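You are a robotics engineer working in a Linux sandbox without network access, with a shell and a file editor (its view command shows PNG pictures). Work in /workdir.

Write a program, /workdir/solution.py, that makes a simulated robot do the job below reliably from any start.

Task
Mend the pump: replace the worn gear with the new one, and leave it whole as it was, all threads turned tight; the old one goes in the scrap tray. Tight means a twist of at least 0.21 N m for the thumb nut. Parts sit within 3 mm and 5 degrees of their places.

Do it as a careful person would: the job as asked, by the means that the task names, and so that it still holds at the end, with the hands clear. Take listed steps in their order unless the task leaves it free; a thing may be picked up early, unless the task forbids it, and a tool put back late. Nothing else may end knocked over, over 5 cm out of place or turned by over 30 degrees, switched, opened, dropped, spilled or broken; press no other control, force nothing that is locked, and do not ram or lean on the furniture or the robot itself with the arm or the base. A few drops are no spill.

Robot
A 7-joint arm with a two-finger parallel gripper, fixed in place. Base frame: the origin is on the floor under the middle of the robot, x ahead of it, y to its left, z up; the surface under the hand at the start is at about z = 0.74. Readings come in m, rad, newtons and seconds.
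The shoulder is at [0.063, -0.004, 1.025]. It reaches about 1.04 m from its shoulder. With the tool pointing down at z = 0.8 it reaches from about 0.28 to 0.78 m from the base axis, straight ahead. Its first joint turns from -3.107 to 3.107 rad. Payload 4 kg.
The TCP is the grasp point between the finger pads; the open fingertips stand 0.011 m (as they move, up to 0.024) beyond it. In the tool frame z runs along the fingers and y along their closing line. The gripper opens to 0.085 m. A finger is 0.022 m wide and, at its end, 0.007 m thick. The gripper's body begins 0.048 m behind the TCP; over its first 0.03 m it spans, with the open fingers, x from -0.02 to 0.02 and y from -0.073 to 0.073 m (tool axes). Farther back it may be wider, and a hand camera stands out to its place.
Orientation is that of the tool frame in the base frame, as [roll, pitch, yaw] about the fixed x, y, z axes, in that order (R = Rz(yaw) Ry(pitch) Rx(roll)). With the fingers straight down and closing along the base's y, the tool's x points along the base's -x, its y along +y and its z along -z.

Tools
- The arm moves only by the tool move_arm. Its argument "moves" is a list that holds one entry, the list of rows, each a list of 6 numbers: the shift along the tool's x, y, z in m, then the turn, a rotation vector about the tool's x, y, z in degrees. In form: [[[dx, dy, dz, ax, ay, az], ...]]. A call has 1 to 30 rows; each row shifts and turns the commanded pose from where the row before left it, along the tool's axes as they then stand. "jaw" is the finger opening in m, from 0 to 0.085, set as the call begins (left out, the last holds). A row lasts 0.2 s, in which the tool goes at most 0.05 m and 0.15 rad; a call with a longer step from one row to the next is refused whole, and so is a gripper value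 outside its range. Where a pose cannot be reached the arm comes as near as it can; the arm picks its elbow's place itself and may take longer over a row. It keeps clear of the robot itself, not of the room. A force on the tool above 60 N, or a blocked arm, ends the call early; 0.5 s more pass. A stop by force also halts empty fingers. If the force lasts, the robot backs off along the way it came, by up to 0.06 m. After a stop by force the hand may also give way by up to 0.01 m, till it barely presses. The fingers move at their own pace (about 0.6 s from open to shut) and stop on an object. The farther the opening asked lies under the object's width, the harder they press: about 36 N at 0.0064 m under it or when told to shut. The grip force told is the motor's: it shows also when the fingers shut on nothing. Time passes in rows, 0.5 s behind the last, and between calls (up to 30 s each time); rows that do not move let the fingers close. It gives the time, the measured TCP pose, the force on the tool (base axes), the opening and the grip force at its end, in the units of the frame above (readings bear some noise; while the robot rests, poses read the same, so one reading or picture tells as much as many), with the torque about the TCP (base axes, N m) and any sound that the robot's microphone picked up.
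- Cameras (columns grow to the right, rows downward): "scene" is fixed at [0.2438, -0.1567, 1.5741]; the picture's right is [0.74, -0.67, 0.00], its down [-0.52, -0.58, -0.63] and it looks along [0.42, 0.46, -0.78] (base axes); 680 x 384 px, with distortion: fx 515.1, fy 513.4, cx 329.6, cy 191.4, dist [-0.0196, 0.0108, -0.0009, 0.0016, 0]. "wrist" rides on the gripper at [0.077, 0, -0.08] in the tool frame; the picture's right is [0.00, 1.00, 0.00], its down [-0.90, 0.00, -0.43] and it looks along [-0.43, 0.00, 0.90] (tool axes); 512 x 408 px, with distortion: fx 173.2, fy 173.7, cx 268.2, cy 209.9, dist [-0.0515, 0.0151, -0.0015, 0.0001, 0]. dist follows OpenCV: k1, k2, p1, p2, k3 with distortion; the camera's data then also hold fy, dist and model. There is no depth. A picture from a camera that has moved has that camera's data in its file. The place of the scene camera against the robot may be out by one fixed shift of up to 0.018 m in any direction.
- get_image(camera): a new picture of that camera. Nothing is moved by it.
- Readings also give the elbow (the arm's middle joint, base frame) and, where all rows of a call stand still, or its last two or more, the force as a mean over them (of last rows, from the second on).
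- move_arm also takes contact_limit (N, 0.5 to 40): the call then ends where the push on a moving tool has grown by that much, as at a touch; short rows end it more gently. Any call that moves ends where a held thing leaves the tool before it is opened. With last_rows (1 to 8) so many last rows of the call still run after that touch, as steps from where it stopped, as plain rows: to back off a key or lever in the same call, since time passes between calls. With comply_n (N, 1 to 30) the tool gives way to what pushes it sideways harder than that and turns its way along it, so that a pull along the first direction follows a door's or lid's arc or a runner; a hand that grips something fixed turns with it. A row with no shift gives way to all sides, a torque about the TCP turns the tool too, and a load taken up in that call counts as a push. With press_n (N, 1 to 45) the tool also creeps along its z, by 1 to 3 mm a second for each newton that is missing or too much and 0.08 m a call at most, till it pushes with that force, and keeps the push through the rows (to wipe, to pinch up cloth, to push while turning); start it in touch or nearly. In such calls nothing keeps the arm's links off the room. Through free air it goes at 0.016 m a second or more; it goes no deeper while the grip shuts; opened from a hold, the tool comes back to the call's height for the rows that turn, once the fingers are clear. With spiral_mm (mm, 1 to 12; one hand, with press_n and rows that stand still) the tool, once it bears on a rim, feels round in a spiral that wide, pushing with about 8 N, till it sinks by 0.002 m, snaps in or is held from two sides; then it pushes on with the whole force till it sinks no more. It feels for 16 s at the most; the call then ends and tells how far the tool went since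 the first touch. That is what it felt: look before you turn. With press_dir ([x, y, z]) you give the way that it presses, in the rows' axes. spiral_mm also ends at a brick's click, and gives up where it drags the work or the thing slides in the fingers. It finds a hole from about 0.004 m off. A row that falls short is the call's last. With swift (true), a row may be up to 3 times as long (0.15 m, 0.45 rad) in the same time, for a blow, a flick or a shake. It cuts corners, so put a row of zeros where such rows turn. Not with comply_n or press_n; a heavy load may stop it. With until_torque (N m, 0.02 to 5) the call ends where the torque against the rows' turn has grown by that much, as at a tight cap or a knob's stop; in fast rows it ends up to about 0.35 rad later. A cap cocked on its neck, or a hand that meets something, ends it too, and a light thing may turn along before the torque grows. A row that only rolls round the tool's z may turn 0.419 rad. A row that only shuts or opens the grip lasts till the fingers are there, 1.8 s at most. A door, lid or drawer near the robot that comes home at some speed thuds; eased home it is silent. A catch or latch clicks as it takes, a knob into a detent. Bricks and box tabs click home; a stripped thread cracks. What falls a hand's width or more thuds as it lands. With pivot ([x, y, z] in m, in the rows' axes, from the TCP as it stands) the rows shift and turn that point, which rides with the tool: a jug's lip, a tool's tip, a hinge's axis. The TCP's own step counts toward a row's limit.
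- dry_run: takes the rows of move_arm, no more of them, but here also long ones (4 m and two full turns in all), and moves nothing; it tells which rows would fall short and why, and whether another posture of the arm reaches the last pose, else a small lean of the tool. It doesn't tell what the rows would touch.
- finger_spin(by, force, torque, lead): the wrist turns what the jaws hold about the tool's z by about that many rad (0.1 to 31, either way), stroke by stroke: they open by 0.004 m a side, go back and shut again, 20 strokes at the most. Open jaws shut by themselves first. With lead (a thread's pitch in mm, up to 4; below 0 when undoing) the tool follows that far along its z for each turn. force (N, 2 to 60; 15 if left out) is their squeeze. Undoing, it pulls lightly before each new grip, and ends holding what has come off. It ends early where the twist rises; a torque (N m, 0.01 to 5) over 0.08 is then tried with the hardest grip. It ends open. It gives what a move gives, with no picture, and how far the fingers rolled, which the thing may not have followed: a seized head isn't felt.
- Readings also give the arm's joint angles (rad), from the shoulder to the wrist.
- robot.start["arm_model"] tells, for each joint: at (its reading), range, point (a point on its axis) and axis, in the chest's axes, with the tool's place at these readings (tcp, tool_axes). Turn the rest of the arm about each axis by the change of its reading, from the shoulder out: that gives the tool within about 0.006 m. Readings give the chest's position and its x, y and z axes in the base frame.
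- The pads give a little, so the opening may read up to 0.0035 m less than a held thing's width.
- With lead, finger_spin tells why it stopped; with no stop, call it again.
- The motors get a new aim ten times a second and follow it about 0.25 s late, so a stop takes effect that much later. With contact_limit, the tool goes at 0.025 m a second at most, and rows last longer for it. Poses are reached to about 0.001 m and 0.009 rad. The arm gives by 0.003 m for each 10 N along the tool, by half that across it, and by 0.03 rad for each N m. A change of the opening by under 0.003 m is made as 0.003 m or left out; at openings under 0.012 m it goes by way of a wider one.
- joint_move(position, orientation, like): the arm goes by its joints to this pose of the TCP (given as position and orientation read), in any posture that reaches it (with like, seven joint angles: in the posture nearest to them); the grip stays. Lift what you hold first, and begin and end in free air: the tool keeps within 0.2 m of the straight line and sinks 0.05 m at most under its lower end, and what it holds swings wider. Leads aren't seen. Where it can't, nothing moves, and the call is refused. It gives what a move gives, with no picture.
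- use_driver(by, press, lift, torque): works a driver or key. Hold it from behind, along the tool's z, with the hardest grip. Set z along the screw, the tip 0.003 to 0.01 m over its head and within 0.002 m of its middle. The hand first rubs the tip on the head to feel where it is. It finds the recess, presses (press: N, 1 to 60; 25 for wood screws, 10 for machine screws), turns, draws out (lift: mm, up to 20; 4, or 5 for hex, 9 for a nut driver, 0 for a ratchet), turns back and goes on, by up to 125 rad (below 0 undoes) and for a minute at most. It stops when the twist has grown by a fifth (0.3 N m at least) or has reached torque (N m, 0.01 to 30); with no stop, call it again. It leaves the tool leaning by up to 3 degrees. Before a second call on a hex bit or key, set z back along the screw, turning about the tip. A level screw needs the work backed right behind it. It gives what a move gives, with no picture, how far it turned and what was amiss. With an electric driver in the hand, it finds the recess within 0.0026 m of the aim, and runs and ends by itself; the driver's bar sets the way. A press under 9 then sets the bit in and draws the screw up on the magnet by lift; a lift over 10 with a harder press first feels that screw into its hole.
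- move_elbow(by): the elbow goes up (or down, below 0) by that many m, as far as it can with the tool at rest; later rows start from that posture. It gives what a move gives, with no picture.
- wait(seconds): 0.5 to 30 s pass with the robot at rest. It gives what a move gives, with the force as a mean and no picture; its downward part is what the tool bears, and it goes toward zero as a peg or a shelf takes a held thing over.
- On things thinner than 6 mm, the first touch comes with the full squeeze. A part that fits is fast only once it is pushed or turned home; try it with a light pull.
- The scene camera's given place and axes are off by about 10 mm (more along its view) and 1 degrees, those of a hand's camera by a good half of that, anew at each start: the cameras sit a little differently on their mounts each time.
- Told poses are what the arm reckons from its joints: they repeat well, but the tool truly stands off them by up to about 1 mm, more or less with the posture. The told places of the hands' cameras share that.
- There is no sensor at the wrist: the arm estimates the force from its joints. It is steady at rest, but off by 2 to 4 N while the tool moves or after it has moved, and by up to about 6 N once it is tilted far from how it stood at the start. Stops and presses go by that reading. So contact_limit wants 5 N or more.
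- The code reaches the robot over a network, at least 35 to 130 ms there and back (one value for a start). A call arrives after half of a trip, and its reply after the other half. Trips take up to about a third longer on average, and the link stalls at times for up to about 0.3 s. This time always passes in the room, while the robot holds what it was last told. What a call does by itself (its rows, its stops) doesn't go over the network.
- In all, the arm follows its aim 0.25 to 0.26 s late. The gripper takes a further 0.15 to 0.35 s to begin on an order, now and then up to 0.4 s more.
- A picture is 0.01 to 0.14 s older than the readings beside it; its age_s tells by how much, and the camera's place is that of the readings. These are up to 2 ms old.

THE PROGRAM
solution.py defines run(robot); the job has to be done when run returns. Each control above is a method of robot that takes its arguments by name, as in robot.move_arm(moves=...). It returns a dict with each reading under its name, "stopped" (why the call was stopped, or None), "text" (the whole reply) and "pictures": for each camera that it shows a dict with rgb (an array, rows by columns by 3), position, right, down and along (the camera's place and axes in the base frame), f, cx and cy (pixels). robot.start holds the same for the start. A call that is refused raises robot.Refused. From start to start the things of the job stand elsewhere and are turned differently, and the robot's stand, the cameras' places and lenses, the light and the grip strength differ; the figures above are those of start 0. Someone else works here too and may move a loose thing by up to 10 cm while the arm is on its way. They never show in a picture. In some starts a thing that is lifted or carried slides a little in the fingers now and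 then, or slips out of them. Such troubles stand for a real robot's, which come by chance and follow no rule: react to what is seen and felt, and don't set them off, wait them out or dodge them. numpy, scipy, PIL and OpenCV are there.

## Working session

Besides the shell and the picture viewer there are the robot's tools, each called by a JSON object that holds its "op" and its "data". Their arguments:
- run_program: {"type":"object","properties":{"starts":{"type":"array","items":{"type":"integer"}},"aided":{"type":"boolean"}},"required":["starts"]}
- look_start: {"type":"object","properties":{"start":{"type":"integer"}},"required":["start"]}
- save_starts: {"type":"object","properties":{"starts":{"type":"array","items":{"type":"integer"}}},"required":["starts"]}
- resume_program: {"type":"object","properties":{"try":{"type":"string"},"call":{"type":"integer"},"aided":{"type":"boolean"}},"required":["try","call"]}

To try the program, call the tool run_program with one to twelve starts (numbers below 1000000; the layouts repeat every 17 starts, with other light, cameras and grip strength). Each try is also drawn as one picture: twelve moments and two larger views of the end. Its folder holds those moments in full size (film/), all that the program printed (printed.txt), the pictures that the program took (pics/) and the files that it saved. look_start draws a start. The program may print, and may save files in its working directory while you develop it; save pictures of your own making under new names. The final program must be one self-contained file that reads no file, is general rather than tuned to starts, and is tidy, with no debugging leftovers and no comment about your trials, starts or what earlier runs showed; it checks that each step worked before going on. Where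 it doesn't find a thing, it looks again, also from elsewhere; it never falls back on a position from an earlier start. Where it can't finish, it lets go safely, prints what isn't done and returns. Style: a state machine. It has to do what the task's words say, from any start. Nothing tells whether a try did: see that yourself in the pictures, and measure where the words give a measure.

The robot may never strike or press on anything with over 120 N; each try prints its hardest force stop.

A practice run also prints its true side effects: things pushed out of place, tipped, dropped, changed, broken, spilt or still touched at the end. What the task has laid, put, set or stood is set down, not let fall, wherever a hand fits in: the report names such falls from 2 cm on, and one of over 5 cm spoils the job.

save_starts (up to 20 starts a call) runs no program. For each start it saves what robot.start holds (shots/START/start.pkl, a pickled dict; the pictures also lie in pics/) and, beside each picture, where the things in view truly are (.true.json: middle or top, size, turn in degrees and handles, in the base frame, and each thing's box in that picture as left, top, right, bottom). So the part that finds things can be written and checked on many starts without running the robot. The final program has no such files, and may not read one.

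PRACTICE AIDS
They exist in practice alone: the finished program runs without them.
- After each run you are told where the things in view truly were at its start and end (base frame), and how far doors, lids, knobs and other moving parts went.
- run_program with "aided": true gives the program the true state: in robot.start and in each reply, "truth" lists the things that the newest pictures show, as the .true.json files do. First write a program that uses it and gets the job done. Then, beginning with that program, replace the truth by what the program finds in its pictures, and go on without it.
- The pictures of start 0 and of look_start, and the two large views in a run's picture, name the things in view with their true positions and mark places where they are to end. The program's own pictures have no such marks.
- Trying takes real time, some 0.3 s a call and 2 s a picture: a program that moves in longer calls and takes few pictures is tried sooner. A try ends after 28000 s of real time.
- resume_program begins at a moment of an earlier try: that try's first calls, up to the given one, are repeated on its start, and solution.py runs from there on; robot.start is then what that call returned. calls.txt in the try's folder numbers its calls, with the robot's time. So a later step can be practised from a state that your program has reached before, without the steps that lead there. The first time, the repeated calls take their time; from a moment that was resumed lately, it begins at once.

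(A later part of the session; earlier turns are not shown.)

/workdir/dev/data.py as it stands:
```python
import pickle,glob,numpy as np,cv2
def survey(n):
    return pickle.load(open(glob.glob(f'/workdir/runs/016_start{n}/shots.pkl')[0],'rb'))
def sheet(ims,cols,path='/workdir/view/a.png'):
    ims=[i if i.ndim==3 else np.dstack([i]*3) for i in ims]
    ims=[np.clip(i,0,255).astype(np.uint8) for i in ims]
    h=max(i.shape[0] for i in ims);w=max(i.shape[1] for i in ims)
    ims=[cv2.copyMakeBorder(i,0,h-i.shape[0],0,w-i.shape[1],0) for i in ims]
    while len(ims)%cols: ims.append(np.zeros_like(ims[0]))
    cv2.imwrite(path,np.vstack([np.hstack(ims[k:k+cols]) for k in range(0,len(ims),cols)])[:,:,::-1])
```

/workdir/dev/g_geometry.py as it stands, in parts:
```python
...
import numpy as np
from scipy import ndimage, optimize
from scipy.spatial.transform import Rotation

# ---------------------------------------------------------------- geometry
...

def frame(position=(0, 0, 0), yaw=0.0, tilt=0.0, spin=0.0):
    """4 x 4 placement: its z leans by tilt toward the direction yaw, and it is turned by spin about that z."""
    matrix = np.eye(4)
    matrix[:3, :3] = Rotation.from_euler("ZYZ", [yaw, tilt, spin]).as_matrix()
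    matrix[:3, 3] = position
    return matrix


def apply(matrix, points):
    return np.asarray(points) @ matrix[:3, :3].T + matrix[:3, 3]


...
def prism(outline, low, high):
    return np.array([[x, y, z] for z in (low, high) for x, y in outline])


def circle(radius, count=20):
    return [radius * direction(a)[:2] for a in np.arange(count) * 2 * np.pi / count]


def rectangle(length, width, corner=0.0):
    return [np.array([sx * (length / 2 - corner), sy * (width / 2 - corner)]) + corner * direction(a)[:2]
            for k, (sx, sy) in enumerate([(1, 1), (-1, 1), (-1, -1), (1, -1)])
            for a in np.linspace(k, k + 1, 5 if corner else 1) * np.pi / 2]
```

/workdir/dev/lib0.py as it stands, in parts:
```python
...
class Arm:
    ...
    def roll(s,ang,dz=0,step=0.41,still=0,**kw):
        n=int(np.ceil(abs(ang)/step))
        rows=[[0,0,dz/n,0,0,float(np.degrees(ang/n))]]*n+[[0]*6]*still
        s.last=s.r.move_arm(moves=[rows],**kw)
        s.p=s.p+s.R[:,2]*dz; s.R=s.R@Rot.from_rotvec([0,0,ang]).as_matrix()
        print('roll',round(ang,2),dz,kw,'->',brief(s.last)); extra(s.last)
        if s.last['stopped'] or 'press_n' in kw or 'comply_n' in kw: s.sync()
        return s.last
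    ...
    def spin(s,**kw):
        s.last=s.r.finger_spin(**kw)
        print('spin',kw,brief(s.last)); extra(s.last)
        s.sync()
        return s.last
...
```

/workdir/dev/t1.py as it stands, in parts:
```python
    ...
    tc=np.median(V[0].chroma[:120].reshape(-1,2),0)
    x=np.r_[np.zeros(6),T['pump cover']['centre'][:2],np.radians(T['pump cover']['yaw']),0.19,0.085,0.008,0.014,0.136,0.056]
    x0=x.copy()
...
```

View /workdir/view/a.png

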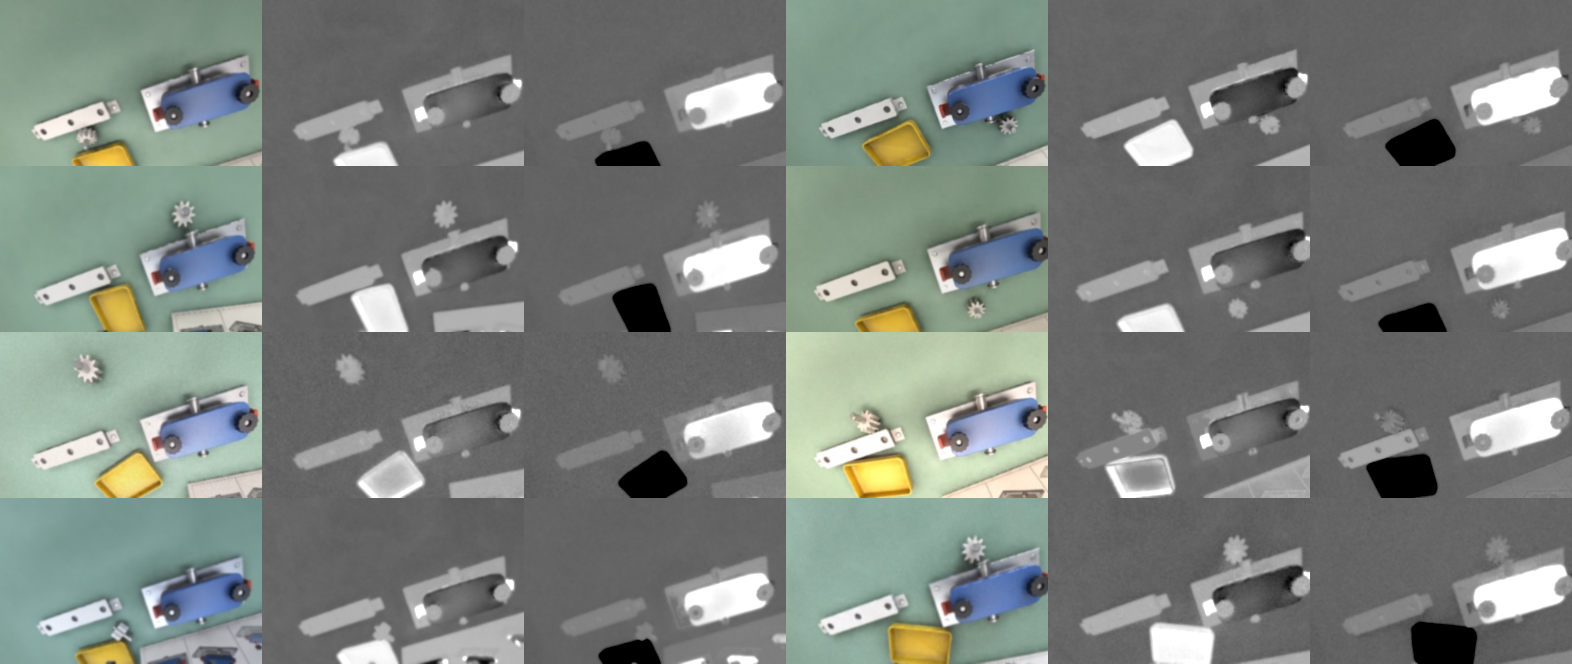

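```bash
cd /workdir/dev; cat > g_vision.py <<'EOF'
from g_geometry import *
# ---------------------------------------------------------------- pictures


def ramp(value, zero, one):
    return np.clip((value - zero) / (one - zero), 0, 1)


def sample(image, pixels):
    """Values of a picture at pixels (rows x columns x 2); NaN outside it."""
    pixels = pixels.astype(np.float32)
    return cv2.remap(image, pixels[..., 0], pixels[..., 1], cv2.INTER_LINEAR, borderValue=np.nan)


class View:
    """One picture: its camera, and for each colour a map (0 to 1) of where it shows, judged against the green mat."""

    def __init__(self, picture, mount=None):
        self.origin = np.array(picture["position"], float)
        self.axes = np.array([picture["right"], picture["down"], picture["along"]], float)
        self.focal = np.array([picture["f"], picture.get("fy", picture["f"])])
        self.centre = np.array([picture["cx"], picture["cy"]])
        self.dist = picture.get("dist", np.zeros(5))
        self.mount = np.zeros(6) if mount is None else mount
        rgb = cv2.GaussianBlur(picture["rgb"].astype(np.float32), (0, 0), 0.7)
        if mount is not None:  # below the fingertips the hand camera sees mostly the hand
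            rgb = rgb[:int(self.centre[1] + 0.19 * self.focal[1])]
        log = np.log(rgb + 8)
        red, blue = log[..., 0] - log[..., 1], log[..., 2] - log[..., 1]
        mat = (red + blue < -0.14) & (abs(red - blue) < 0.35)
        mat |= mat.sum() < 100
        red, blue = red - np.median(red[mat]), blue - np.median(blue[mat])
        light = rgb.mean(-1) / np.median(rgb[mat].mean(-1))
        grey = ramp(red + blue, 0.03, 0.21) * ramp(abs(red - blue), 0.55, 0.25)
        self.maps = {
            "thing": ramp(np.hypot(red, blue), 0.04, 0.14),
            "pale": grey * ramp(light, 0.35, 0.5),
            "dark": ramp(light, 0.75, 0.45) * ramp(abs(red - blue), 0.55, 0.25),
            "blue": ramp(blue - red, 0.15, 0.6),
            "yellow": ramp(-blue, 0.05, 0.4),
            "brown": ramp(red - blue, 0.1, 0.6),
            "light": light,
        }

    def project(self, points):
        local = ((points - self.origin) @ self.axes.T - self.mount[:3]) @ cv2.Rodrigues(self.mount[3:])[0]
        x, y = np.moveaxis(np.clip(local[..., :2] / np.maximum(local[..., 2:], 1e-3), -2.5, 2.5), -1, 0)
        k1, k2, p1, p2, k3 = self.dist
        r2 = x * x + y * y
        radial = 1 + r2 * (k1 + r2 * (k2 + r2 * k3))
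        u = x * radial + 2 * p1 * x * y + p2 * (r2 + 2 * x * x)
        v = y * radial + 2 * p2 * x * y + p1 * (r2 + 2 * y * y)
        return np.stack([u, v], -1) * self.focal + self.centre

    def outline(self, pieces, place):
        """Points (in its own frame) along the outline of a body of convex pieces, with their outward normals."""
        points, ahead, hulls = [], [], []
        for piece in pieces:
            pixels = self.project(apply(place, piece))
            ring = cv2.convexHull(pixels.astype(np.float32), returnPoints=False).ravel()
            after = np.roll(ring, -1)
            sides = pixels[after] - pixels[ring]
            ends = np.r_[0, np.cumsum(np.linalg.norm(sides, axis=1) + 1e-9)]
            at = np.interp(np.arange(0.5, ends[-1], max(1.5, ends[-1] / 150)), ends, np.arange(len(ends)))
            side = at.astype(int)
            edge = piece[after[side]] - piece[ring[side]]
            points.append(piece[ring[side]] + (at - side)[:, None] * edge)
            ahead.append(points[-1] + 0.01 * edge)
            hulls.append((pixels[ring], sides[:, ::-1] * [1, -1]))
        owner = np.repeat(np.arange(len(pieces)), [len(p) for p in points])
        points = np.concatenate(points)
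        pixels = self.project(apply(place, points))
        normals = (self.project(apply(place, np.concatenate(ahead))) - pixels)[:, ::-1] * [1, -1]
        normals /= np.linalg.norm(normals, axis=1, keepdims=True) + 1e-12
        free = np.ones(len(points), bool)
        for index, (corners, outward) in enumerate(hulls):
            beyond = (pixels + 0.7 * normals) @ outward.T - (corners * outward).sum(1)
            free &= (beyond.max(1) > 0) | (owner == index)
        return points[free], normals[free]

    def edges(self, pieces, colour, place, reach):
        """For each outline point in view: the nearest strong edge of the colour within reach (pixels) of it."""
        points, normals = self.outline(pieces, place)
        pixels = self.project(apply(place, points))
        steps = np.arange(-reach - 1.5, reach + 1.6, 0.5)
        values = sample(self.maps[colour], pixels[:, None] + steps[:, None] * normals[:, None])
        seen = ~np.isnan(values).any(1)
        drop = values[seen, :-6] - values[seen, 6:]
        slope = values[seen, 2:-4] - values[seen, 4:-2]
        best = (drop + slope - 0.2 * abs(steps[3:-3]) / reach).argmax(1)
        near = np.maximum(slope, 0) ** 2 * (abs(np.arange(slope.shape[1]) - best[:, None]) <= 2) + 1e-9
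        offset = near @ steps[3:-3] / near.sum(1)
        strength = np.maximum(drop[np.arange(len(best)), best], 0)
        return points[seen], normals[seen], pixels[seen] + offset[:, None] * normals[seen], strength

    def contrast(self, pieces, colour, place):
        """For each outline point: how much more of the colour lies inside than outside; NaN where out of view."""
        points, normals = self.outline(pieces, place)
        pixels = self.project(apply(place, points))
        inside, outside = sample(self.maps[colour], np.array([pixels - 1.3 * normals, pixels + 1.3 * normals]))
        return inside - outside
EOF
cat > t3.py <<'EOF'
from g_vision import *
from data import *
import time
np.set_printoptions(suppress=True,precision=4,linewidth=170)
for N in (3,4,6,9,12,13,14,15):
    t0=time.time()
    S=survey(N); mount=np.zeros(6)
    V=[View(s[1],mount) for s in S if s[0] in('cal','over')]
    T={t['name']:t for s in S for t in s[2]}
    x=np.r_[np.zeros(6),T['pump cover']['centre'][:2],np.radians(T['pump cover']['yaw']),0,0,0]
    x0=x.copy()
    bodies=[([prism(rectangle(.136,.056,.014),.046,.068)],'blue'),([prism(rectangle(.2,.09),0,.01)],'thing'),
      ([prism(circle(.0135),.068,.087)+[s,0,0] for s in (-.054,.054)],'dark')]
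    def place(x): return frame([*x[6:8],0.74],x[8])
    for reach in (12,8,5,3,2,2):
        mount[:]=x[:6]
        M=[(v,j,*v.edges(P,k,place(x),reach)) for v in V for j,(P,k) in enumerate(bodies)]
        def res(x):
            mount[:]=x[:6]; F=place(x)
            return np.concatenate([(((v.project(apply(F,p))-t)*n).sum(1)+x[9+j])*w for v,j,p,n,t,w in M]+[x[:6]*100,x[9:]*(30 if reach>4 else 1)])
        r=optimize.least_squares(res,x,loss='cauchy',f_scale=0.15*reach,x_scale=np.r_[[0.001]*9,1,1,1]); x=r.x
    print(N,'mount',(x[:6]*1000).round(1),'err',((x-x0)[6:9]*1000).round(2),'swell',x[9:].round(2),'med',np.median(abs(r.fun)).round(2),len(r.fun),round(time.time()-t0,1))
    np.save(f'mount{N}.npy',x[:6])
    if N in (4,13):
        ims=[]
        for v,s in list(zip(V,S))[3:6]:
            im=cv2.resize(s[1]['rgb'][40:245,150:400],None,fx=2,fy=2,interpolation=cv2.INTER_CUBIC)
            for P,k in bodies:
                p,n=v.outline(P,place(x))
                for q in v.project(apply(place(x),p)): 
                    u=np.round((q-[150,40])*2+0.5).astype(int); 
                    if 0<=u[0]<500 and 0<=u[1]<410: im[u[1],u[0]]=(255,0,0)
            ims.append(im)
        ALL=globals().get('ALL',[])+ims
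sheet(ALL,3)
EOF
python3 t3.py
```

```text
3 mount [-0.5 -6.9  3.8  0.5  4.7  2. ] err [ 0.1  -0.11  0.42] swell [-0.9   0.73 -1.17] med 0.18 2974 1.3
4 mount [-0.6 -1.2  1.9 -5.7  2.1 11.1] err [0.07 0.21 0.15] swell [-0.68  0.42 -0.76] med 0.19 3275 1.2
6 mount [ 3.8  1.6 -0.5  9.2 -6.5 10.2] err [-0.06 -0.24 -1.21] swell [-0.86  0.59 -1.28] med 0.19 3263 1.3
9 mount [ 0.2  2.7 15.2  4.  -1.7 -5. ] err [-0.2   0.57 -0.17] swell [-0.7   0.51 -0.84] med 0.16 3346 1.3
12 mount [ 1.6  0.   3.5  1.8  3.6 -1.7] err [-1.26 -0.45 -0.63] swell [-0.83  0.37 -1.02] med 0.16 3283 1.4
13 mount [ 0.6  0.3  8.9 -4.7  7.9  2.8] err [-0.01 -0.2  -0.05] swell [-0.67  0.33 -0.85] med 0.14 3311 1.3
14 mount [ -1.5  -0.3 -11.1   3.4   6.3   1. ] err [ 1.1  -1.69 -1.68] swell [-0.9   0.92 -1.33] med 0.18 3267 1.3
15 mount [-4.4  1.7  6.8  1.5  0.9 -2.2] err [ 0.06 -0.   -0.2 ] swell [-0.63  0.96 -0.88] med 0.22 3283 1.3
```

View /workdir/view/a.png

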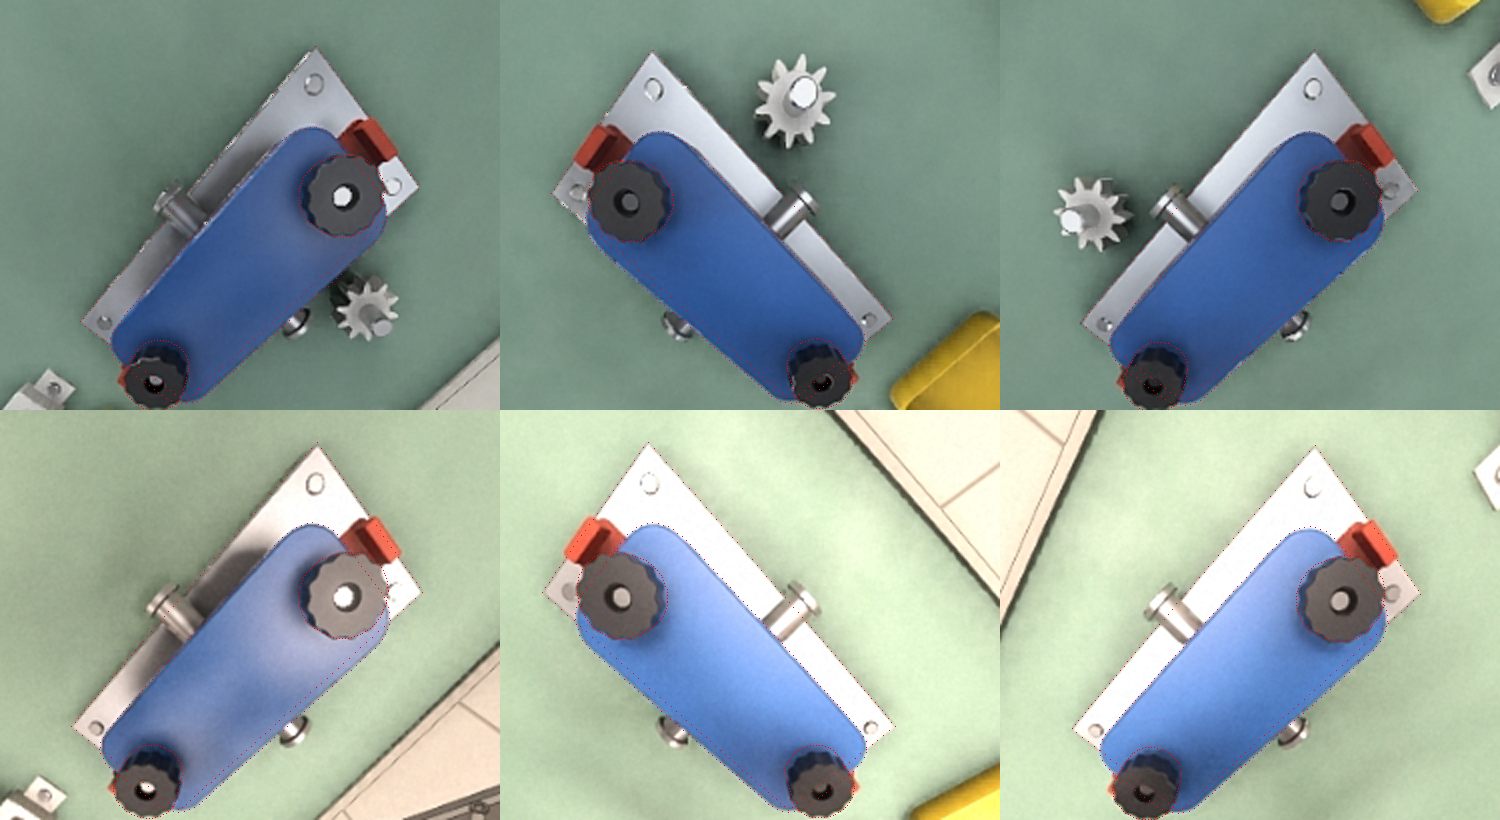

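```bash
cd /workdir/dev; cat >> g_vision.py <<'EOF'


def fit(views, bodies, place_of, start, spread, reaches):
    """Adjust the figures of place_of till the bodies (pieces, colour) lie on their edges in the views."""
    count = len(start)
    start, spread = np.r_[start, np.zeros(len(bodies))], np.r_[spread, np.full(len(bodies), 0.1)]
    figures = start.copy()  # the last ones tell how far each colour bleeds over its edge, in pixels
    for reach in reaches:
        place = place_of(figures[:count])
        edges = [(view, count + k, *view.edges(*body, place, reach)) for view in views for k, body in enumerate(bodies)]

        def misfit(values):
            place = place_of(values[:count])
            return np.concatenate([((view.project(apply(place, points)) - goals) * normals).sum(1) + values[bleed]
                                   for view, bleed, points, normals, goals, _ in edges])

        miss = misfit(figures)
        slopes = np.transpose([misfit(figures + step) - miss for step in np.diag(spread) * 0.01]) / 0.01
        strength = np.concatenate([edge[-1] for edge in edges]) ** 2
        step = np.zeros(len(figures))
        for _ in range(4):
            weighted = slopes.T * strength / (1 + ((miss + slopes @ step) / (0.25 * reach)) ** 2)
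            step = -np.linalg.solve(weighted @ slopes + np.eye(len(step)), weighted @ miss + (figures - start) / spread)
        figures += step * spread
    return figures[:count]


def likeness(views, body, place):
    """From 0 to 1: how clearly the body's outline shows at that place."""
    contrast = np.concatenate([view.contrast(*body, place) for view in views])
    seen = contrast[~np.isnan(contrast)]
    return seen.sum() / max(len(seen), 0.6 * len(contrast) / len(views), 1)
EOF
cat > t4.py <<'EOF'
from g_vision import *
from data import *
import time
np.set_printoptions(suppress=True,precision=4,linewidth=170)
def gear(rs=0.005,z0=0.008,z1=0.028,rsh=0.006,root=0.0125,wr=0.003,wt=0.0012,tip=0.019):
    tooth=[(root-0.001,-wr),(0.016,-wr*0.8),(tip,-wt),(tip,wt),(0.016,wr*0.8),(root-0.001,wr)]
    return [prism(circle(rs,10),0,z0),prism(circle(rsh,12),z1,0.05),prism(circle(root),z0,z1)]+[apply(frame(yaw=k*np.pi/5),prism(tooth,z0,z1)) for k in range(10)]
def resting(pieces,x):
    F=frame((0,0,0),x[2],x[3],x[4]); P=apply(F,np.concatenate(pieces)); c=apply(F,[0,0,0.02])
    F[:3,3]=[x[0]-c[0],x[1]-c[1],0.74-P[:,2].min()]; return F
G=gear()
ims=[]
for N in (3,4,6,9,12,13,14,15):
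    t0=time.time()
    S=survey(N); mount=np.load(f'mount{N}.npy')
    SS=[s for s in S if s[0]=='gear']
    V=[View(s[1],mount) for s in SS]
    T={t['name']:t for s in S for t in s[2]}; g=T['new gear']
    tilt=np.radians(g['tilt']); best=None
    for az in (np.arange(12)*np.pi/6 if tilt else [0]):
      for sp in (0,np.pi/10):
        x=fit(V,[(G,'pale')],lambda x:resting(G,x),[*g['centre'][:2],az,tilt,sp],[.01,.01,.5 if tilt else 1e-4,.1 if tilt else 1e-4,.3],(5,3,2,2))
        s=likeness(V,(G,'pale'),resting(G,x))
        if best is None or s>best[0]: best=(s,x)
    s,x=best; F=resting(G,x)
    print(N,round(s,2),(x[:2]-g['centre'][:2])*1000,np.degrees(x[2:]).round(1),g['yaw'],round(time.time()-t0,1))
    for v,s in zip(V,SS):
        c=np.round(v.project(apply(F,[0,0,0.025]))).astype(int)-32
        im=cv2.resize(s[1]['rgb'][c[1]:c[1]+64,c[0]:c[0]+64],None,fx=3,fy=3,interpolation=cv2.INTER_CUBIC)
        p,n=v.outline(G,F)
        for q in v.project(apply(F,p)):
            u=np.round((q-c)*3+1).astype(int)
            if 0<=u[0]<192 and 0<=u[1]<192: im[u[1],u[0]]=(255,0,0)
        ims.append(im)
sheet(ims,8)
EOF
python3 t4.py
```

```text
3 0.58 [-2.6109 -0.238 ] [-1.  30.  18.4] -160.0 1.3
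4 0.67 [-0.4339  0.0804] [-0.  -0.   1.2] -143.0 0.1
6 0.64 [-0.0199 -0.0039] [ 0.   0.  32.9] -39.0 0.2
9 0.71 [0.3567 0.5565] [-0.  -0.  16.3] 124.0 0.1
12 0.54 [-0.8497 -0.7613] [-0.   0.  17.1] 53.0 0.1
13 0.58 [2.6664 1.0825] [198.4  30.2  18.8] 141.0 1.3
14 0.59 [-3.5809 -4.5661] [30.3 93.1 16.7] -59.0 1.4
15 0.59 [-0.0263  0.0767] [ 0.   0.  13.8] -22.0 0.1
```

View /workdir/view/a.png

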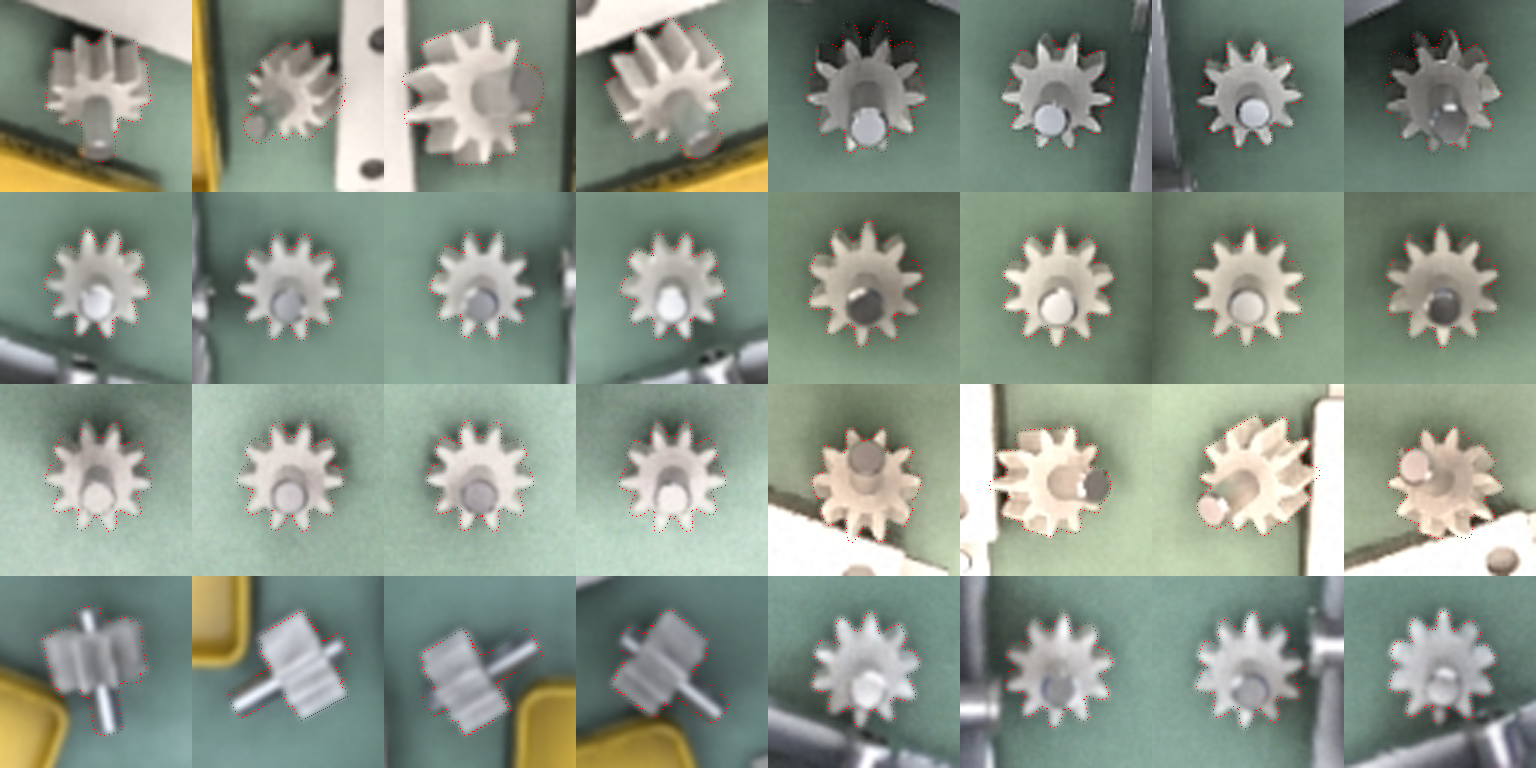

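```bash
cd /workdir/dev; cat > t5.py <<'EOF'
from g_vision import *
from data import *
exec(open('t4.py').read().split('G=gear()')[0])
D=[]
for N,az,tilt,sp in ((3,-1,30,18),(4,0,0,1),(6,0,0,33),(9,0,0,16),(12,0,0,17),(13,198,30,18),(14,30,90,18),(15,0,0,14)):
    S=survey(N); mount=np.load(f'mount{N}.npy')
    V=[View(s[1],mount) for s in S if s[0]=='gear']
    g={t['name']:t for s in S for t in s[2]}['new gear']
    D.append([V,np.r_[g['centre'][:2],np.radians([az,tilt,sp])],g])
def total(d,show=False):
    G=gear(*d); out=[]
    for e in D:
        V,x,g=e; t=g['tilt']
        x=fit(V,[(G,'pale')],lambda x:resting(G,x),x,[.01,.01,.5 if t else 1e-4,.1 if t else 1e-4,.3],(4,2,2))
        if show: e[1]=x; print((apply(resting(G,x),[0,0,0.025])-g['centre'])*1000,np.degrees(x[2:]).round(1),g['yaw'])
        out.append(likeness(V,(G,'pale'),resting(G,x)))
    return np.array(out)
d=np.array([0.005,0.008,0.028,0.006,0.0125,0.003,0.0012,0.019])
total(d,True)
for it in range(2):
  for k in range(8):
    c=[]
    for s in (-0.001,-0.0005,0,0.0005,0.001):
        e=d.copy(); e[k]+=s
        c.append(total(e).mean() if e[k]>0.0003 else 0)
    d[k]+=(np.argmax(c)-2)*0.0005; print(k,d[k],np.round(c,3))
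print(total(d,True),d)
EOF
python3 t5.py | tail -18
```

```text
7 0.019 [0.608 0.634 0.642 0.624 0.588]
0 0.004999999999999999 [0.642 0.642 0.642 0.641 0.64 ]
1 0.008 [0.634 0.639 0.642 0.643 0.641]
2 0.0285 [0.641 0.642 0.643 0.637 0.629]
3 0.006 [0.639 0.643 0.643 0.64  0.635]
4 0.013500000000000002 [0.626 0.636 0.643 0.642 0.638]
5 0.0035 [0.609 0.636 0.643 0.629 0.603]
6 0.0006999999999999999 [0.    0.    0.643 0.636 0.617]
7 0.019 [0.605 0.635 0.643 0.628 0.591]
[-0.1599 -0.2885 -0.0078] [-0.6 30.3 18.5] -160.0
[-0.4726  0.2054  0.    ] [-0.  -0.   1.1] -143.0
[-0.125   0.0178  0.    ] [ 0.  -0.  32.9] -39.0
[0.2221 0.5522 0.    ] [-0.  -0.  16.2] 124.0
[-0.8422 -0.718   0.    ] [-0.   0.  16.8] 53.0
[0.419  0.3728 0.0013] [197.7  30.3  19.7] 141.0
[ 0.6076 -2.0696  0.5286] [30.4 92.4 16.7] -59.0
[-0.1278  0.0637  0.    ] [ 0.   0.  13.8] -22.0
[0.5875 0.6735 0.7069 0.7427 0.5592 0.5963 0.6085 0.6674] [0.005  0.008  0.0285 0.006  0.0135 0.0035 0.0007 0.019 ]
```

```bash
cd /workdir/dev; cat > t6.py <<'EOF'
import json,cv2,numpy as np
def load(f):
    d=json.load(open(f+'.json')); d['rgb']=cv2.imread(f+'.png')[:,:,::-1].copy(); return d
def stats(f,pts):
    d=load(f); rgb=cv2.GaussianBlur(d['rgb'].astype(np.float32),(0,0),0.7)[:243]
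    log=np.log(rgb+8); r,b=log[...,0]-log[...,1],log[...,2]-log[...,1]
    m=(r+b<-0.14)&(abs(r-b)<0.35); r-=np.median(r[m]); b-=np.median(b[m]); L=rgb.mean(-1)/np.median(rgb[m].mean(-1))
    for n,(x,y) in pts.items(): print(f[-9:],n,round(float(r[y,x]),2),round(float(b[y,x]),2),round(float(L[y,x]),2))
c=lambda col,row,x,y:(int((x-395*col)/0.95+60),int((y-276*row)/0.95+40))
stats('../runs/009_start0/pics/106_wrist',{'brown':c(1,1,574,415),'steel':c(1,1,614,415),'red':c(1,1,548,440),'tray':c(1,1,430,480),'traywall':c(1,1,430,455),'blue':c(1,1,600,295),'nut':c(1,1,705,300)})
stats('../runs/009_start0/pics/108_wrist',{'brown':c(2,1,975,330),'steel':c(2,1,1017,316),'red':c(2,1,925,350),'tray':c(2,1,810,430)})
stats('../runs/010_start0/pics/131_wrist',{'brown':c(1,3,566,882),'tooth':c(1,3,560,896),'tray':c(1,3,570,925),'traywall':c(1,3,560,947),'shadow':c(1,3,578,868)})
stats('../runs/010_start0/pics/124_wrist',{'brown':c(0,3,198,1010),'tray':c(0,3,198,965)})
print(load('../runs/010_start0/pics/124_wrist').keys())
EOF
python3 t6.py; python3 -c "
import pickle
s=pickle.load(open('/workdir/shots/0/start.pkl','rb')); print({k:(v if k!='rgb' else 0) for k,v in s['pictures']['scene'].items()})"; grep -h -i -o "finger_spin.*" ../runs/01[34]_start0/calls.txt | head -3; tail -c 1500 ../runs/014_start0/printed.txt
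```

```text
106_wrist brown 0.48 -0.27 0.32
106_wrist steel 0.17 0.13 0.45
106_wrist red 1.04 -0.13 0.57
{'position': array([ 0.2438, -0.1567,  1.5741]), 'right': array([ 0.7423, -0.67  ,  0.    ]), 'down': array([-0.5226, -0.5791, -0.6257]), 'along': array([ 0.4192,  0.4645, -0.78  ]), 'f': 515.1, 'cx': 329.6, 'cy': 191.4, 'fy': 513.4, 'dist': array([-0.0196,  0.0108, -0.0009,  0.0016,  0.    ]), 'model': 'radial', 'age_s': 0.042, 'rgb': 0}
finger_spin
finger_spin
finger_spin
0.6104 0.1964 0.8343] {} -> [223] q7=-0.909 t=604.3 p=[0.6102, 0.1964, 0.8342] o=[-3.14, 0.019, -0.562] F=[0.9, 0.6, 0.4] M=[-0.07, 0.0, 0.48] w=0.0276 g=35.6 st=None
    | mean force: [0.57, 0.09, 0.68]
rows 3 [0.6104 0.1964 0.8343] {} -> [226] q7=-0.944 t=605.4 p=[0.6103, 0.1964, 0.8341] o=[3.142, 0.021, -0.604] F=[1.0, 0.2, 0.5] M=[-0.3, 0.14, 0.31] w=0.028 g=35.9 st=None
    | mean force: [-0.07, -0.44, 0.81]
rows 3 [0.6104 0.1964 0.8343] {} -> [230] q7=-0.979 t=606.7 p=[0.6103, 0.1964, 0.834] o=[3.138, 0.023, -0.646] F=[-1.2, -0.5, 1.2] M=[-0.02, -0.12, 0.26] w=0.028 g=35.7 st=None
    | mean force: [-0.36, -0.33, 0.56]
rows 3 [0.6104 0.1964 0.8343] {} -> [233] q7=-1.011 t=607.9 p=[0.6103, 0.1963, 0.8339] o=[3.14, 0.023, -0.684] F=[0.5, -0.4, 0.8] M=[0.09, -0.15, 0.35] w=0.028 g=36.0 st=None
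    | mean force: [-0.21, -0.68, 1.17]
rows 3 [0.6104 0.1964 0.8343] {} -> [236] q7=-1.047 t=609.0 p=[0.6103, 0.1963, 0.8339] o=[-3.142, 0.024, -0.73] F=[-0.9, -0.3, 1.3] M=[-0.19, -0.07, 0.11] w=0.0276 g=35.7 st=None
    | mean force: [-1.41, -0.62, 1.69]
    T pump cover [0.611, 0.25, 0.797] [0.136, 0.056, 0.022] -90.0 0 [0.786, 0.808]
    T thumb nut [0.502, 0.35, 0.749] [0.028, 0.028, 0.019] 76.0 0 [0.74, 0.759]
    T thumb nut [0.61, 0.196, 0.817] [0.028, 0.028, 0.019] -158.0 0 [0.808, 0.827]
jaw 0.04 [240] q7=-1.052 t=610.6 p=[0.6104, 0.1963, 0.8339] o=[3.133, 0.024, -0.731] F=[-1.4, -0.2, 0.5] M=[-0.04, -0.2, 0.02] w=0.0403 g=0.2 st=None
    | mean force: [-1.66, -0.28, 0.73]Traceback (most recent call last):
  File "/workdir/dev/t6.py", line 10, in <module>
    stats('../runs/009_start0/pics/106_wrist',{'brown':c(1,1,574,415),'steel':c(1,1,614,415),'red':c(1,1,548,440),'tray':c(1,1,430,480),'traywall':c(1,1,430,455),'blue':c(1,1,600,295),'nut':c(1,1,705,300)})
    ~~~~~^^^^^^^^^^^^^^^^^^^^^^^^^^^^^^^^^^^^^^^^^^^^^^^^^^^^^^^^^^^^^^^^^^^^^^^^^^^^^^^^^^^^^^^^^^^^^^^^^^^^^^^^^^^^^^^^^^^^^^^^^^^^^^^^^^^^^^^^^^^^^^^^^^^^^^^^^^^^^^^^^^^^^^^^^^^^^^^^^^^^^^^^^^^^^^^^^^^^^
  File "/workdir/dev/t6.py", line 8, in stats
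    for n,(x,y) in pts.items(): print(f[-9:],n,round(float(r[y,x]),2),round(float(b[y,x]),2),round(float(L[y,x]),2))
                                                           ~^^^^^
IndexError: index 254 is out of bounds for axis 0 with size 243
```

```bash
cd /workdir/dev; sed -i 's/,0.7)\[:243\]/,0.7)/' t6.py; python3 t6.py; grep -h -A12 "^spin" ../runs/014_start0/printed.txt | cut -c1-260 | head -24
```

```text
106_wrist brown 0.48 -0.27 0.32
106_wrist steel 0.17 0.13 0.45
106_wrist red 1.04 -0.13 0.58
106_wrist tray 0.33 -0.86 1.08
106_wrist traywall 0.35 -0.87 1.01
106_wrist blue -0.27 0.57 0.72
106_wrist nut 0.15 0.1 0.29
108_wrist brown 0.45 -0.21 0.44
108_wrist steel 0.16 0.11 1.03
108_wrist red 0.97 -0.08 0.73
108_wrist tray 0.33 -0.79 1.14
131_wrist brown 0.46 -0.23 0.68
131_wrist tooth 0.45 -0.42 0.59
131_wrist tray 0.35 -0.5 1.09
131_wrist traywall 0.43 -1.33 0.69
131_wrist shadow 0.37 -0.6 0.76
124_wrist brown 0.47 -0.27 0.36
124_wrist tray 0.34 -0.92 1.07
dict_keys(['position', 'right', 'down', 'along', 'f', 'cx', 'cy', 'fy', 'dist', 'model', 'age_s', 'rgb'])
spin {'by': 12, 'lead': 1.25, 'torque': 0.3, 'force': 30} [182] q7=-0.714 t=585.7 p=[0.6102, 0.1964, 0.8343] o=[-3.14, 0.021, -0.328] F=[-0.4, -0.6, 0.2] M=[0.09, -0.07, 0.0] w=0.0409 g=0.0 st=the twist at the wrist rose to the torque asked for
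    | mean force: [-0.38, -0.58, 0.27]
    | fingers rolled: 11.362
    | strokes: 6
    | stopped: the twist at the wrist rose to the torque asked for
    T pump cover [0.611, 0.25, 0.797] [0.136, 0.056, 0.022] -90.0 0 [0.786, 0.808]
    T thumb nut [0.502, 0.35, 0.749] [0.028, 0.028, 0.019] 76.0 0 [0.74, 0.759]
    T thumb nut [0.61, 0.196, 0.817] [0.028, 0.028, 0.019] -153.0 0 [0.808, 0.827]
spin {'by': 12, 'lead': 1.25, 'torque': 0.3, 'force': 30} [206] q7=-0.787 t=598.3 p=[0.6104, 0.1964, 0.8343] o=[-3.141, 0.021, -0.417] F=[-1.2, -1.2, 1.0] M=[0.14, -0.11, 0.04] w=0.0409 g=0.0 st=the twist at the wrist rose to the torque asked for
    | mean force: [-1.1, -1.06, 1.06]
    | fingers rolled: 0.017
    | strokes: 2
    | stopped: the twist at the wrist rose to the torque asked for
    T pump cover [0.611, 0.25, 0.797] [0.136, 0.056, 0.022] -90.0 0 [0.786, 0.808]
    T thumb nut [0.502, 0.35, 0.749] [0.028, 0.028, 0.019] 76.0 0 [0.74, 0.759]
    T thumb nut [0.61, 0.196, 0.817] [0.028, 0.028, 0.019] -157.0 0 [0.808, 0.827]
jaw 0 [210] q7=-0.787 t=599.7 p=[0.6104, 0.1964, 0.8343] o=[-3.141, 0.021, -0.417] F=[-2.4, -1.6, 3.1] M=[0.15, -0.03, -0.12] w=0.0273 g=35.7 st=None
    | mean force: [-1.21, -1.23, 1.3]
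rows 3 [0.6104 0.1964 0.8343] {} -> [213] q7=-0.806 t=600.8 p=[0.6105, 0.1963, 0.8343] o=[3.142, 0.021, -0.439] F=[-0.8, -0.8, 1.0] M=[0.05, -0.19, 0.63] w=0.0273 g=35.7 st=None
    | mean force: [-1.51, -1.29, 1.29]
rows 3 [0.6104 0.1964 0.8343] {} -> [216] q7=-0.841 t=602.0 p=[0.6106, 0.1963, 0.8343] o=[3.141, 0.021, -0.482] F=[0.4, -0.8, -0.4] M=[-0.14, 0.06, 0.51] w=0.0276 g=35.7 st=None
```

```bash
cd /workdir/dev; python3 - <<'EOF'
s=open('g_vision.py').read()
s=s.replace('''"brown": ramp(red - blue, 0.1, 0.6),''','''"brown": ramp(red, 0.22, 0.4) * ramp(red, 0.85, 0.65) * ramp(blue, -0.6, -0.4),''')
open('g_vision.py','w').write(s)
s=open('g_geometry.py').read()
s=s.replace("from scipy import ndimage, optimize\n","from scipy import ndimage\nfrom scipy.spatial import ConvexHull, cKDTree\n")
s+='''

def filled(pieces, cell=0.004):
    """Points that fill a body of convex pieces."""
    points = list(pieces)
    for piece in pieces:
        axes = [np.linspace(a, b, int((b - a) / cell) + 2) for a, b in zip(piece.min(0), piece.max(0))]
        grid = np.stack(np.meshgrid(*axes), -1).reshape(-1, 3)
        faces = ConvexHull(piece).equations
        points.append(grid[(grid @ faces[:, :3].T + faces[:, 3]).max(1) < 1e-6])
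    return np.concatenate(points)
'''
open('g_geometry.py','w').write(s)
EOF
cat > g_parts.py <<'EOF'
from g_vision import *
# ---------------------------------------------------------------- the parts

STUD, BORE = 0.054, 0.0165  # from the pump's middle, along it
GEAR_SEAT, GEAR_FACE, COVER_SEAT, NUT_SEAT, STUD_TOP = 0.014, 0.042, 0.046, 0.068, 0.082  # over the table
TOOTH = 2 * np.pi / 10
PITCH = 0.00125
CELL = 0.002


@dataclass(eq=False)
class Kind:
    """A kind of part. Its origin is the middle of its foot; rests are the (yaw, tilt, spin) in which it can lie."""
    name: str
    pieces: list
    colour: str
    rests: list
    width: float = 0.0  # between the fingers
    opening: float = 0.0  # of the fingers as they come
    tips: float = 0.0  # how far over its foot the fingertips stay

    def __post_init__(self):
        self.corners = np.concatenate(self.pieces)
        self.solid = filled(self.pieces)
        self.height = self.corners[:, 2].max()
        self.body = self.pieces, self.colour

    def resting(self, figures, floor):
        """Placement on a floor, from x and y of its middle, yaw, tilt and spin."""
        place = frame((0, 0, 0), *figures[2:5])
        place[:3, 3] = [*(figures[:2] - place[:2, 2] * self.height / 2), floor - (self.corners @ place[2, :3]).min()]
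        return place

    def middle(self, place):
        return apply(place, [0, 0, self.height / 2])

    def stencil(self, rest):
        """Filter that answers 1 to the part's footprint in a clear surrounding."""
        half = int(np.abs(self.corners).max() / CELL) + 16
        inside = np.zeros((2 * half + 1,) * 2, np.uint8)
        for piece in self.pieces:
            cells = apply(self.resting(np.r_[0, 0, rest], 0), piece)[:, 1::-1] / CELL + half
            cv2.fillConvexPoly(inside, cv2.convexHull(cells.round().astype(np.int32)), 1)
        around = ndimage.binary_dilation(inside, iterations=5) & (inside == 0)
        return inside / inside.sum() - around / around.sum()


def turns(count, period=2 * np.pi):
    return np.arange(count) * period / count


TOOTH_OUTLINE = [(r, side * w) for r, w in [(0.012, 0.0034), (0.016, 0.0027), (0.019, 0.0008)] for side in (-1, 1)]
GEAR_PIECES = [prism(circle(0.005, 10), 0, 0.008), prism(circle(0.013), 0.008, 0.028),
               prism(circle(0.006, 12), 0.028, 0.05),
               *(apply(frame(yaw=a), prism(TOOTH_OUTLINE, 0.008, 0.028)) for a in turns(10))]
GEAR_RESTS = [(0, 0, a) for a in turns(3, TOOTH)] + [(a, t, TOOTH / 2) for t in (0.53, 1.57, 2.08) for a in turns(12)]
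NEW_GEAR = Kind("new gear", GEAR_PIECES, "pale", GEAR_RESTS, 0.012, 0.03, 0.0345)
WORN_GEAR = Kind("worn gear", GEAR_PIECES, "brown", GEAR_RESTS, 0.012, 0.03, 0.0345)
NUT = Kind("thumb nut", [prism(circle(0.0135), 0, 0.019)], "dark",
           [(0, 0, 0)] + [(a, 1.57, 0) for a in turns(6, np.pi)], 0.0275, 0.044, 0.003)
COVER = Kind("cover", [prism(rectangle(0.136, 0.056, 0.014), 0, 0.022)], "blue",
             [(0, 0, a) for a in turns(18, np.pi)], 0.056, 0.078, 0.006)
TRAY = Kind("scrap tray", [prism(rectangle(0.13, 0.09, 0.008), 0, 0.025)], "yellow",
            [(0, 0, a) for a in turns(12, np.pi)])
PLATE = [prism(rectangle(0.2, 0.09), 0, 0.01)]
PUMP = filled([*PLATE, prism(rectangle(0.136, 0.056, 0.014), 0, COVER_SEAT), prism(rectangle(0.02, 0.11), 0.015, 0.035),
               *(prism(rectangle(0.012, 0.02), 0.042, 0.06) + [side * 0.08, 0, 0] for side in (-1, 1)),
               *(prism(circle(0.004), 0, STUD_TOP) + [side * STUD, 0, 0] for side in (-1, 1))])


def settle(views, kind, figures, floor, reaches=(5, 3, 2, 2)):
    """Likeness and placement of a part that rests about as the figures say."""
    tipped = figures[3] > 0.1
    spread = [0.01, 0.01, 0.4 if tipped else 1e-5, 0.03 if tipped else 1e-5, 0.3]
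    place = kind.resting(fit(views, [kind.body], lambda x: kind.resting(x, floor), figures, spread, reaches), floor)
    return likeness(views, kind.body, place), place


def from_above(views, colour, grid):
    """What each view shows of a colour at the points of a grid; NaN where it doesn't see them."""
    return np.array([sample(view.maps[colour], view.project(grid)) for view in views])


def search(views, kind, centre, radius, floor, count=5):
    """The likeliest placements of a part within a radius, as (likeness, placement), the best first."""
    span = np.arange(-radius - 0.06, radius + 0.06, CELL)
    grid = np.stack(np.meshgrid(centre[0] + span, centre[1] + span, floor + kind.height / 2, indexing="ij"), -1)[:, :, 0]
    layers = from_above(views, kind.colour, grid)
    shown = np.nansum(layers, 0) / np.maximum(np.isfinite(layers).sum(0), 1)
    answers = np.array([cv2.filter2D(shown, -1, kind.stencil(rest)) for rest in kind.rests])
    best = answers.max(0) * (np.linalg.norm(grid[..., :2] - centre[:2], axis=-1) < radius)
    peaks = np.argwhere((best == ndimage.maximum_filter(best, 15)) & (best > 0.2))
    found = []
    for i, j in sorted(peaks, key=lambda peak: -best[tuple(peak)])[:count]:
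        seeing = [view for view, layer in zip(views, layers) if np.isfinite(layer[i - 8:i + 9, j - 8:j + 9]).all()]
        seeing = sorted(seeing, key=lambda view: np.linalg.norm(view.origin - grid[i, j]))[:3] or views
        trials = []
        for rest, near in zip(kind.rests, answers[:, i - 5:i + 6, j - 5:j + 6]):
            if near.max() > 0.7 * best[i, j]:
                di, dj = np.unravel_index(near.argmax(), near.shape)
                trials.append(settle(seeing, kind, np.r_[grid[i + di - 5, j + dj - 5, :2], rest], floor))
        found.append(max(trials, key=lambda trial: trial[0]))
    return sorted(found, key=lambda trial: -trial[0])
EOF
cat > t7.py <<'EOF'
from g_parts import *
from data import *
import time
np.set_printoptions(suppress=True,precision=3,linewidth=170)
def show(r,kind,t): return ' | '.join(f"{s:.2f} {((kind.middle(F)-t)[:2]*1000).round(0)} t{np.degrees(np.arccos(F[2,2])):.0f}" for s,F in r[:4])
for N in (3,4,6,9,12,13,14,15):
    S=survey(N); mount=np.load(f'mount{N}.npy')
    T={t['name']:t for s in S for t in s[2] if 'centre' in t}; c=np.array(T['pump cover']['centre'])
    V=[View(s[1],mount) for s in S if s[0]=='over']
    t0=time.time(); r=search(V,NEW_GEAR,c,0.35,0.74); print(N,'gear over',show(r,NEW_GEAR,T['new gear']['centre']),round(time.time()-t0,1))
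    t0=time.time(); r=search(V,TRAY,c,0.35,0.74); print(N,'   tray',show(r,TRAY,T['scrap tray']['centre']),round(time.time()-t0,1))
    for k in (8,9):
        V=[View(s[1],mount) for s in S[k:k+1]]
        t0=time.time(); r=search(V,NEW_GEAR,np.array(T['new gear']['centre']),0.12,0.74); print(N,'   close',show(r,NEW_GEAR,T['new gear']['centre']),round(time.time()-t0,1))
EOF
python3 t7.py
```

```text
3 gear over 0.57 [-0. -0.] t31 | 0.38 [-39. 315.] t120 | 0.34 [-43. -87.] t30 | 0.32 [181. 197.] t119 7.6
3    tray 0.79 [1. 0.] t0 0.2
3    close 0.64 [-0. -0.] t31 | 0.36 [-41.  45.] t0 | 0.29 [ -36. -106.] t91 | 0.11 [ -8. 137.] t90 2.3
3    close 0.56 [ 1. -1.] t30 | 0.31 [ -40. -103.] t90 | 0.30 [-39. -18.] t90 | 0.29 [-39. -44.] t90 2.2
4 gear over 0.51 [-1. -0.] t0 | 0.36 [-108. -364.] t30 | 0.36 [-103.   43.] t120 | 0.32 [-107. -218.] t31 6.5
4    tray 0.84 [0. 0.] t0 | 0.83 [0. 0.] tnan | 0.83 [-0.  0.] t0 0.4
4    close 0.54 [-1. -0.] t0 | 0.36 [-37. -43.] t90 | 0.34 [-37.  44.] t118 | 0.30 [ -50. -107.] t90 2.0
4    close 0.74 [-0. -0.] t0 | 0.38 [-117.   68.] t30 | 0.34 [-33.  39.] t91 | 0.31 [ -48. -112.] t90 2.9
6 gear over 0.59 [-0. -0.] t0 | 0.36 [  51. -326.] t90 | 0.32 [299.  18.] t90 | 0.30 [  52. -168.] t119 7.0
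6    tray 0.83 [-1. -1.] t0 | 0.83 [-1. -1.] t0 0.4
6    close 0.69 [-0.  0.] t0 | 0.34 [49. 82.] t119 | 0.33 [50. 15.] t120 | 0.32 [50. 39.] t120 2.9
6    close 0.70 [ 0. -0.] tnan | 0.33 [ 52. -75.] t89 | 0.29 [43. 18.] t31 | 0.26 [47. 68.] t90 2.9
9 gear over 0.68 [0. 0.] t0 | 0.35 [-124. -290.] t89 | 0.32 [-124. -149.] t30 | 0.32 [ 77. -49.] t120 7.0
9    tray 0.82 [0. 1.] t0 0.2
9    close 0.77 [0. 0.] t0 | 0.35 [-52. 109.] t88 | 0.34 [-64. -38.] t88 | 0.32 [100. -44.] t90 3.0
9    close 0.79 [0. 1.] t0 | 0.35 [-66. -40.] t89 | 0.30 [87. 86.] t90 | 0.29 [-56.  71.] t30 2.9
12 gear over 0.54 [-1. -1.] t0 | 0.34 [-180. -111.] t30 | 0.34 [ 225. -113.] t120 | 0.28 [ -25. -110.] t119 5.6
12    tray 0.80 [-2.  0.] t0 0.2
12    close 0.54 [-1. -1.] t0 | 0.23 [-30. -99.] t90 1.1
12    close 0.58 [-1. -1.] t0 | 0.33 [ 63. -96.] t118 | 0.22 [ -31. -106.] t90 1.7
13 gear over 0.54 [0. 0.] t30 | 0.48 [325. 331.] t31 | 0.36 [  40. -112.] t90 | 0.33 [ 42. 284.] t90 6.0
13    tray 0.79 [-0. -1.] t0 | 0.79 [-0. -0.] t0 | 0.79 [-0. -0.] t0 0.4
13    close 0.59 [0. 0.] t30 | 0.37 [ 41. 101.] t120 | 0.33 [  36. -124.] t90 | 0.28 [34. 23.] t119 2.2
13    close 0.63 [1. 0.] t29 | 0.35 [  39. -112.] t90 | 0.29 [ 39. -71.] t90 | 0.28 [42. 20.] t90 2.7
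14 gear over 0.61 [ 1. -2.] t91 | 0.34 [ -61. -164.] t90 | 0.32 [152. 105.] t119 | 0.29 [-59.  -5.] t120 7.5
14    tray 0.79 [ 1. -2.] t0 0.2
14    close 0.58 [ 0. -2.] t91 | 0.35 [-7. 85.] t31 | 0.33 [68. 31.] t30 | 0.30 [-62. -12.] t119 2.8
14    close 0.58 [ 0. -2.] t91 | 0.48 [-3. 84.] t30 | 0.42 [-54.  84.] t90 | 0.34 [-58. -15.] t90 2.7
15 gear over 0.60 [-1. -0.] t0 | 0.38 [ 240. -150.] t90 | 0.31 [  41. -310.] t30 | 0.29 [  42. -162.] t119 8.3
15    tray 0.69 [ 0. -0.] t0 | 0.69 [0. 0.] t0 0.4
15    close 0.62 [0. 0.] t0 | 0.34 [41. 81.] t90 | 0.33 [ 49. -67.] t90 | 0.32 [41. 23.] t118 2.8
15    close 0.63 [-0.  0.] t0 | 0.40 [ 43. -69.] t88 | 0.34 [106. -45.] t30 | 0.30 [41. 73.] t90 2.4/workdir/dev/t7.py:5: RuntimeWarning: invalid value encountered in arccos
  def show(r,kind,t): return ' | '.join(f"{s:.2f} {((kind.middle(F)-t)[:2]*1000).round(0)} t{np.degrees(np.arccos(F[2,2])):.0f}" for s,F in r[:4])
```

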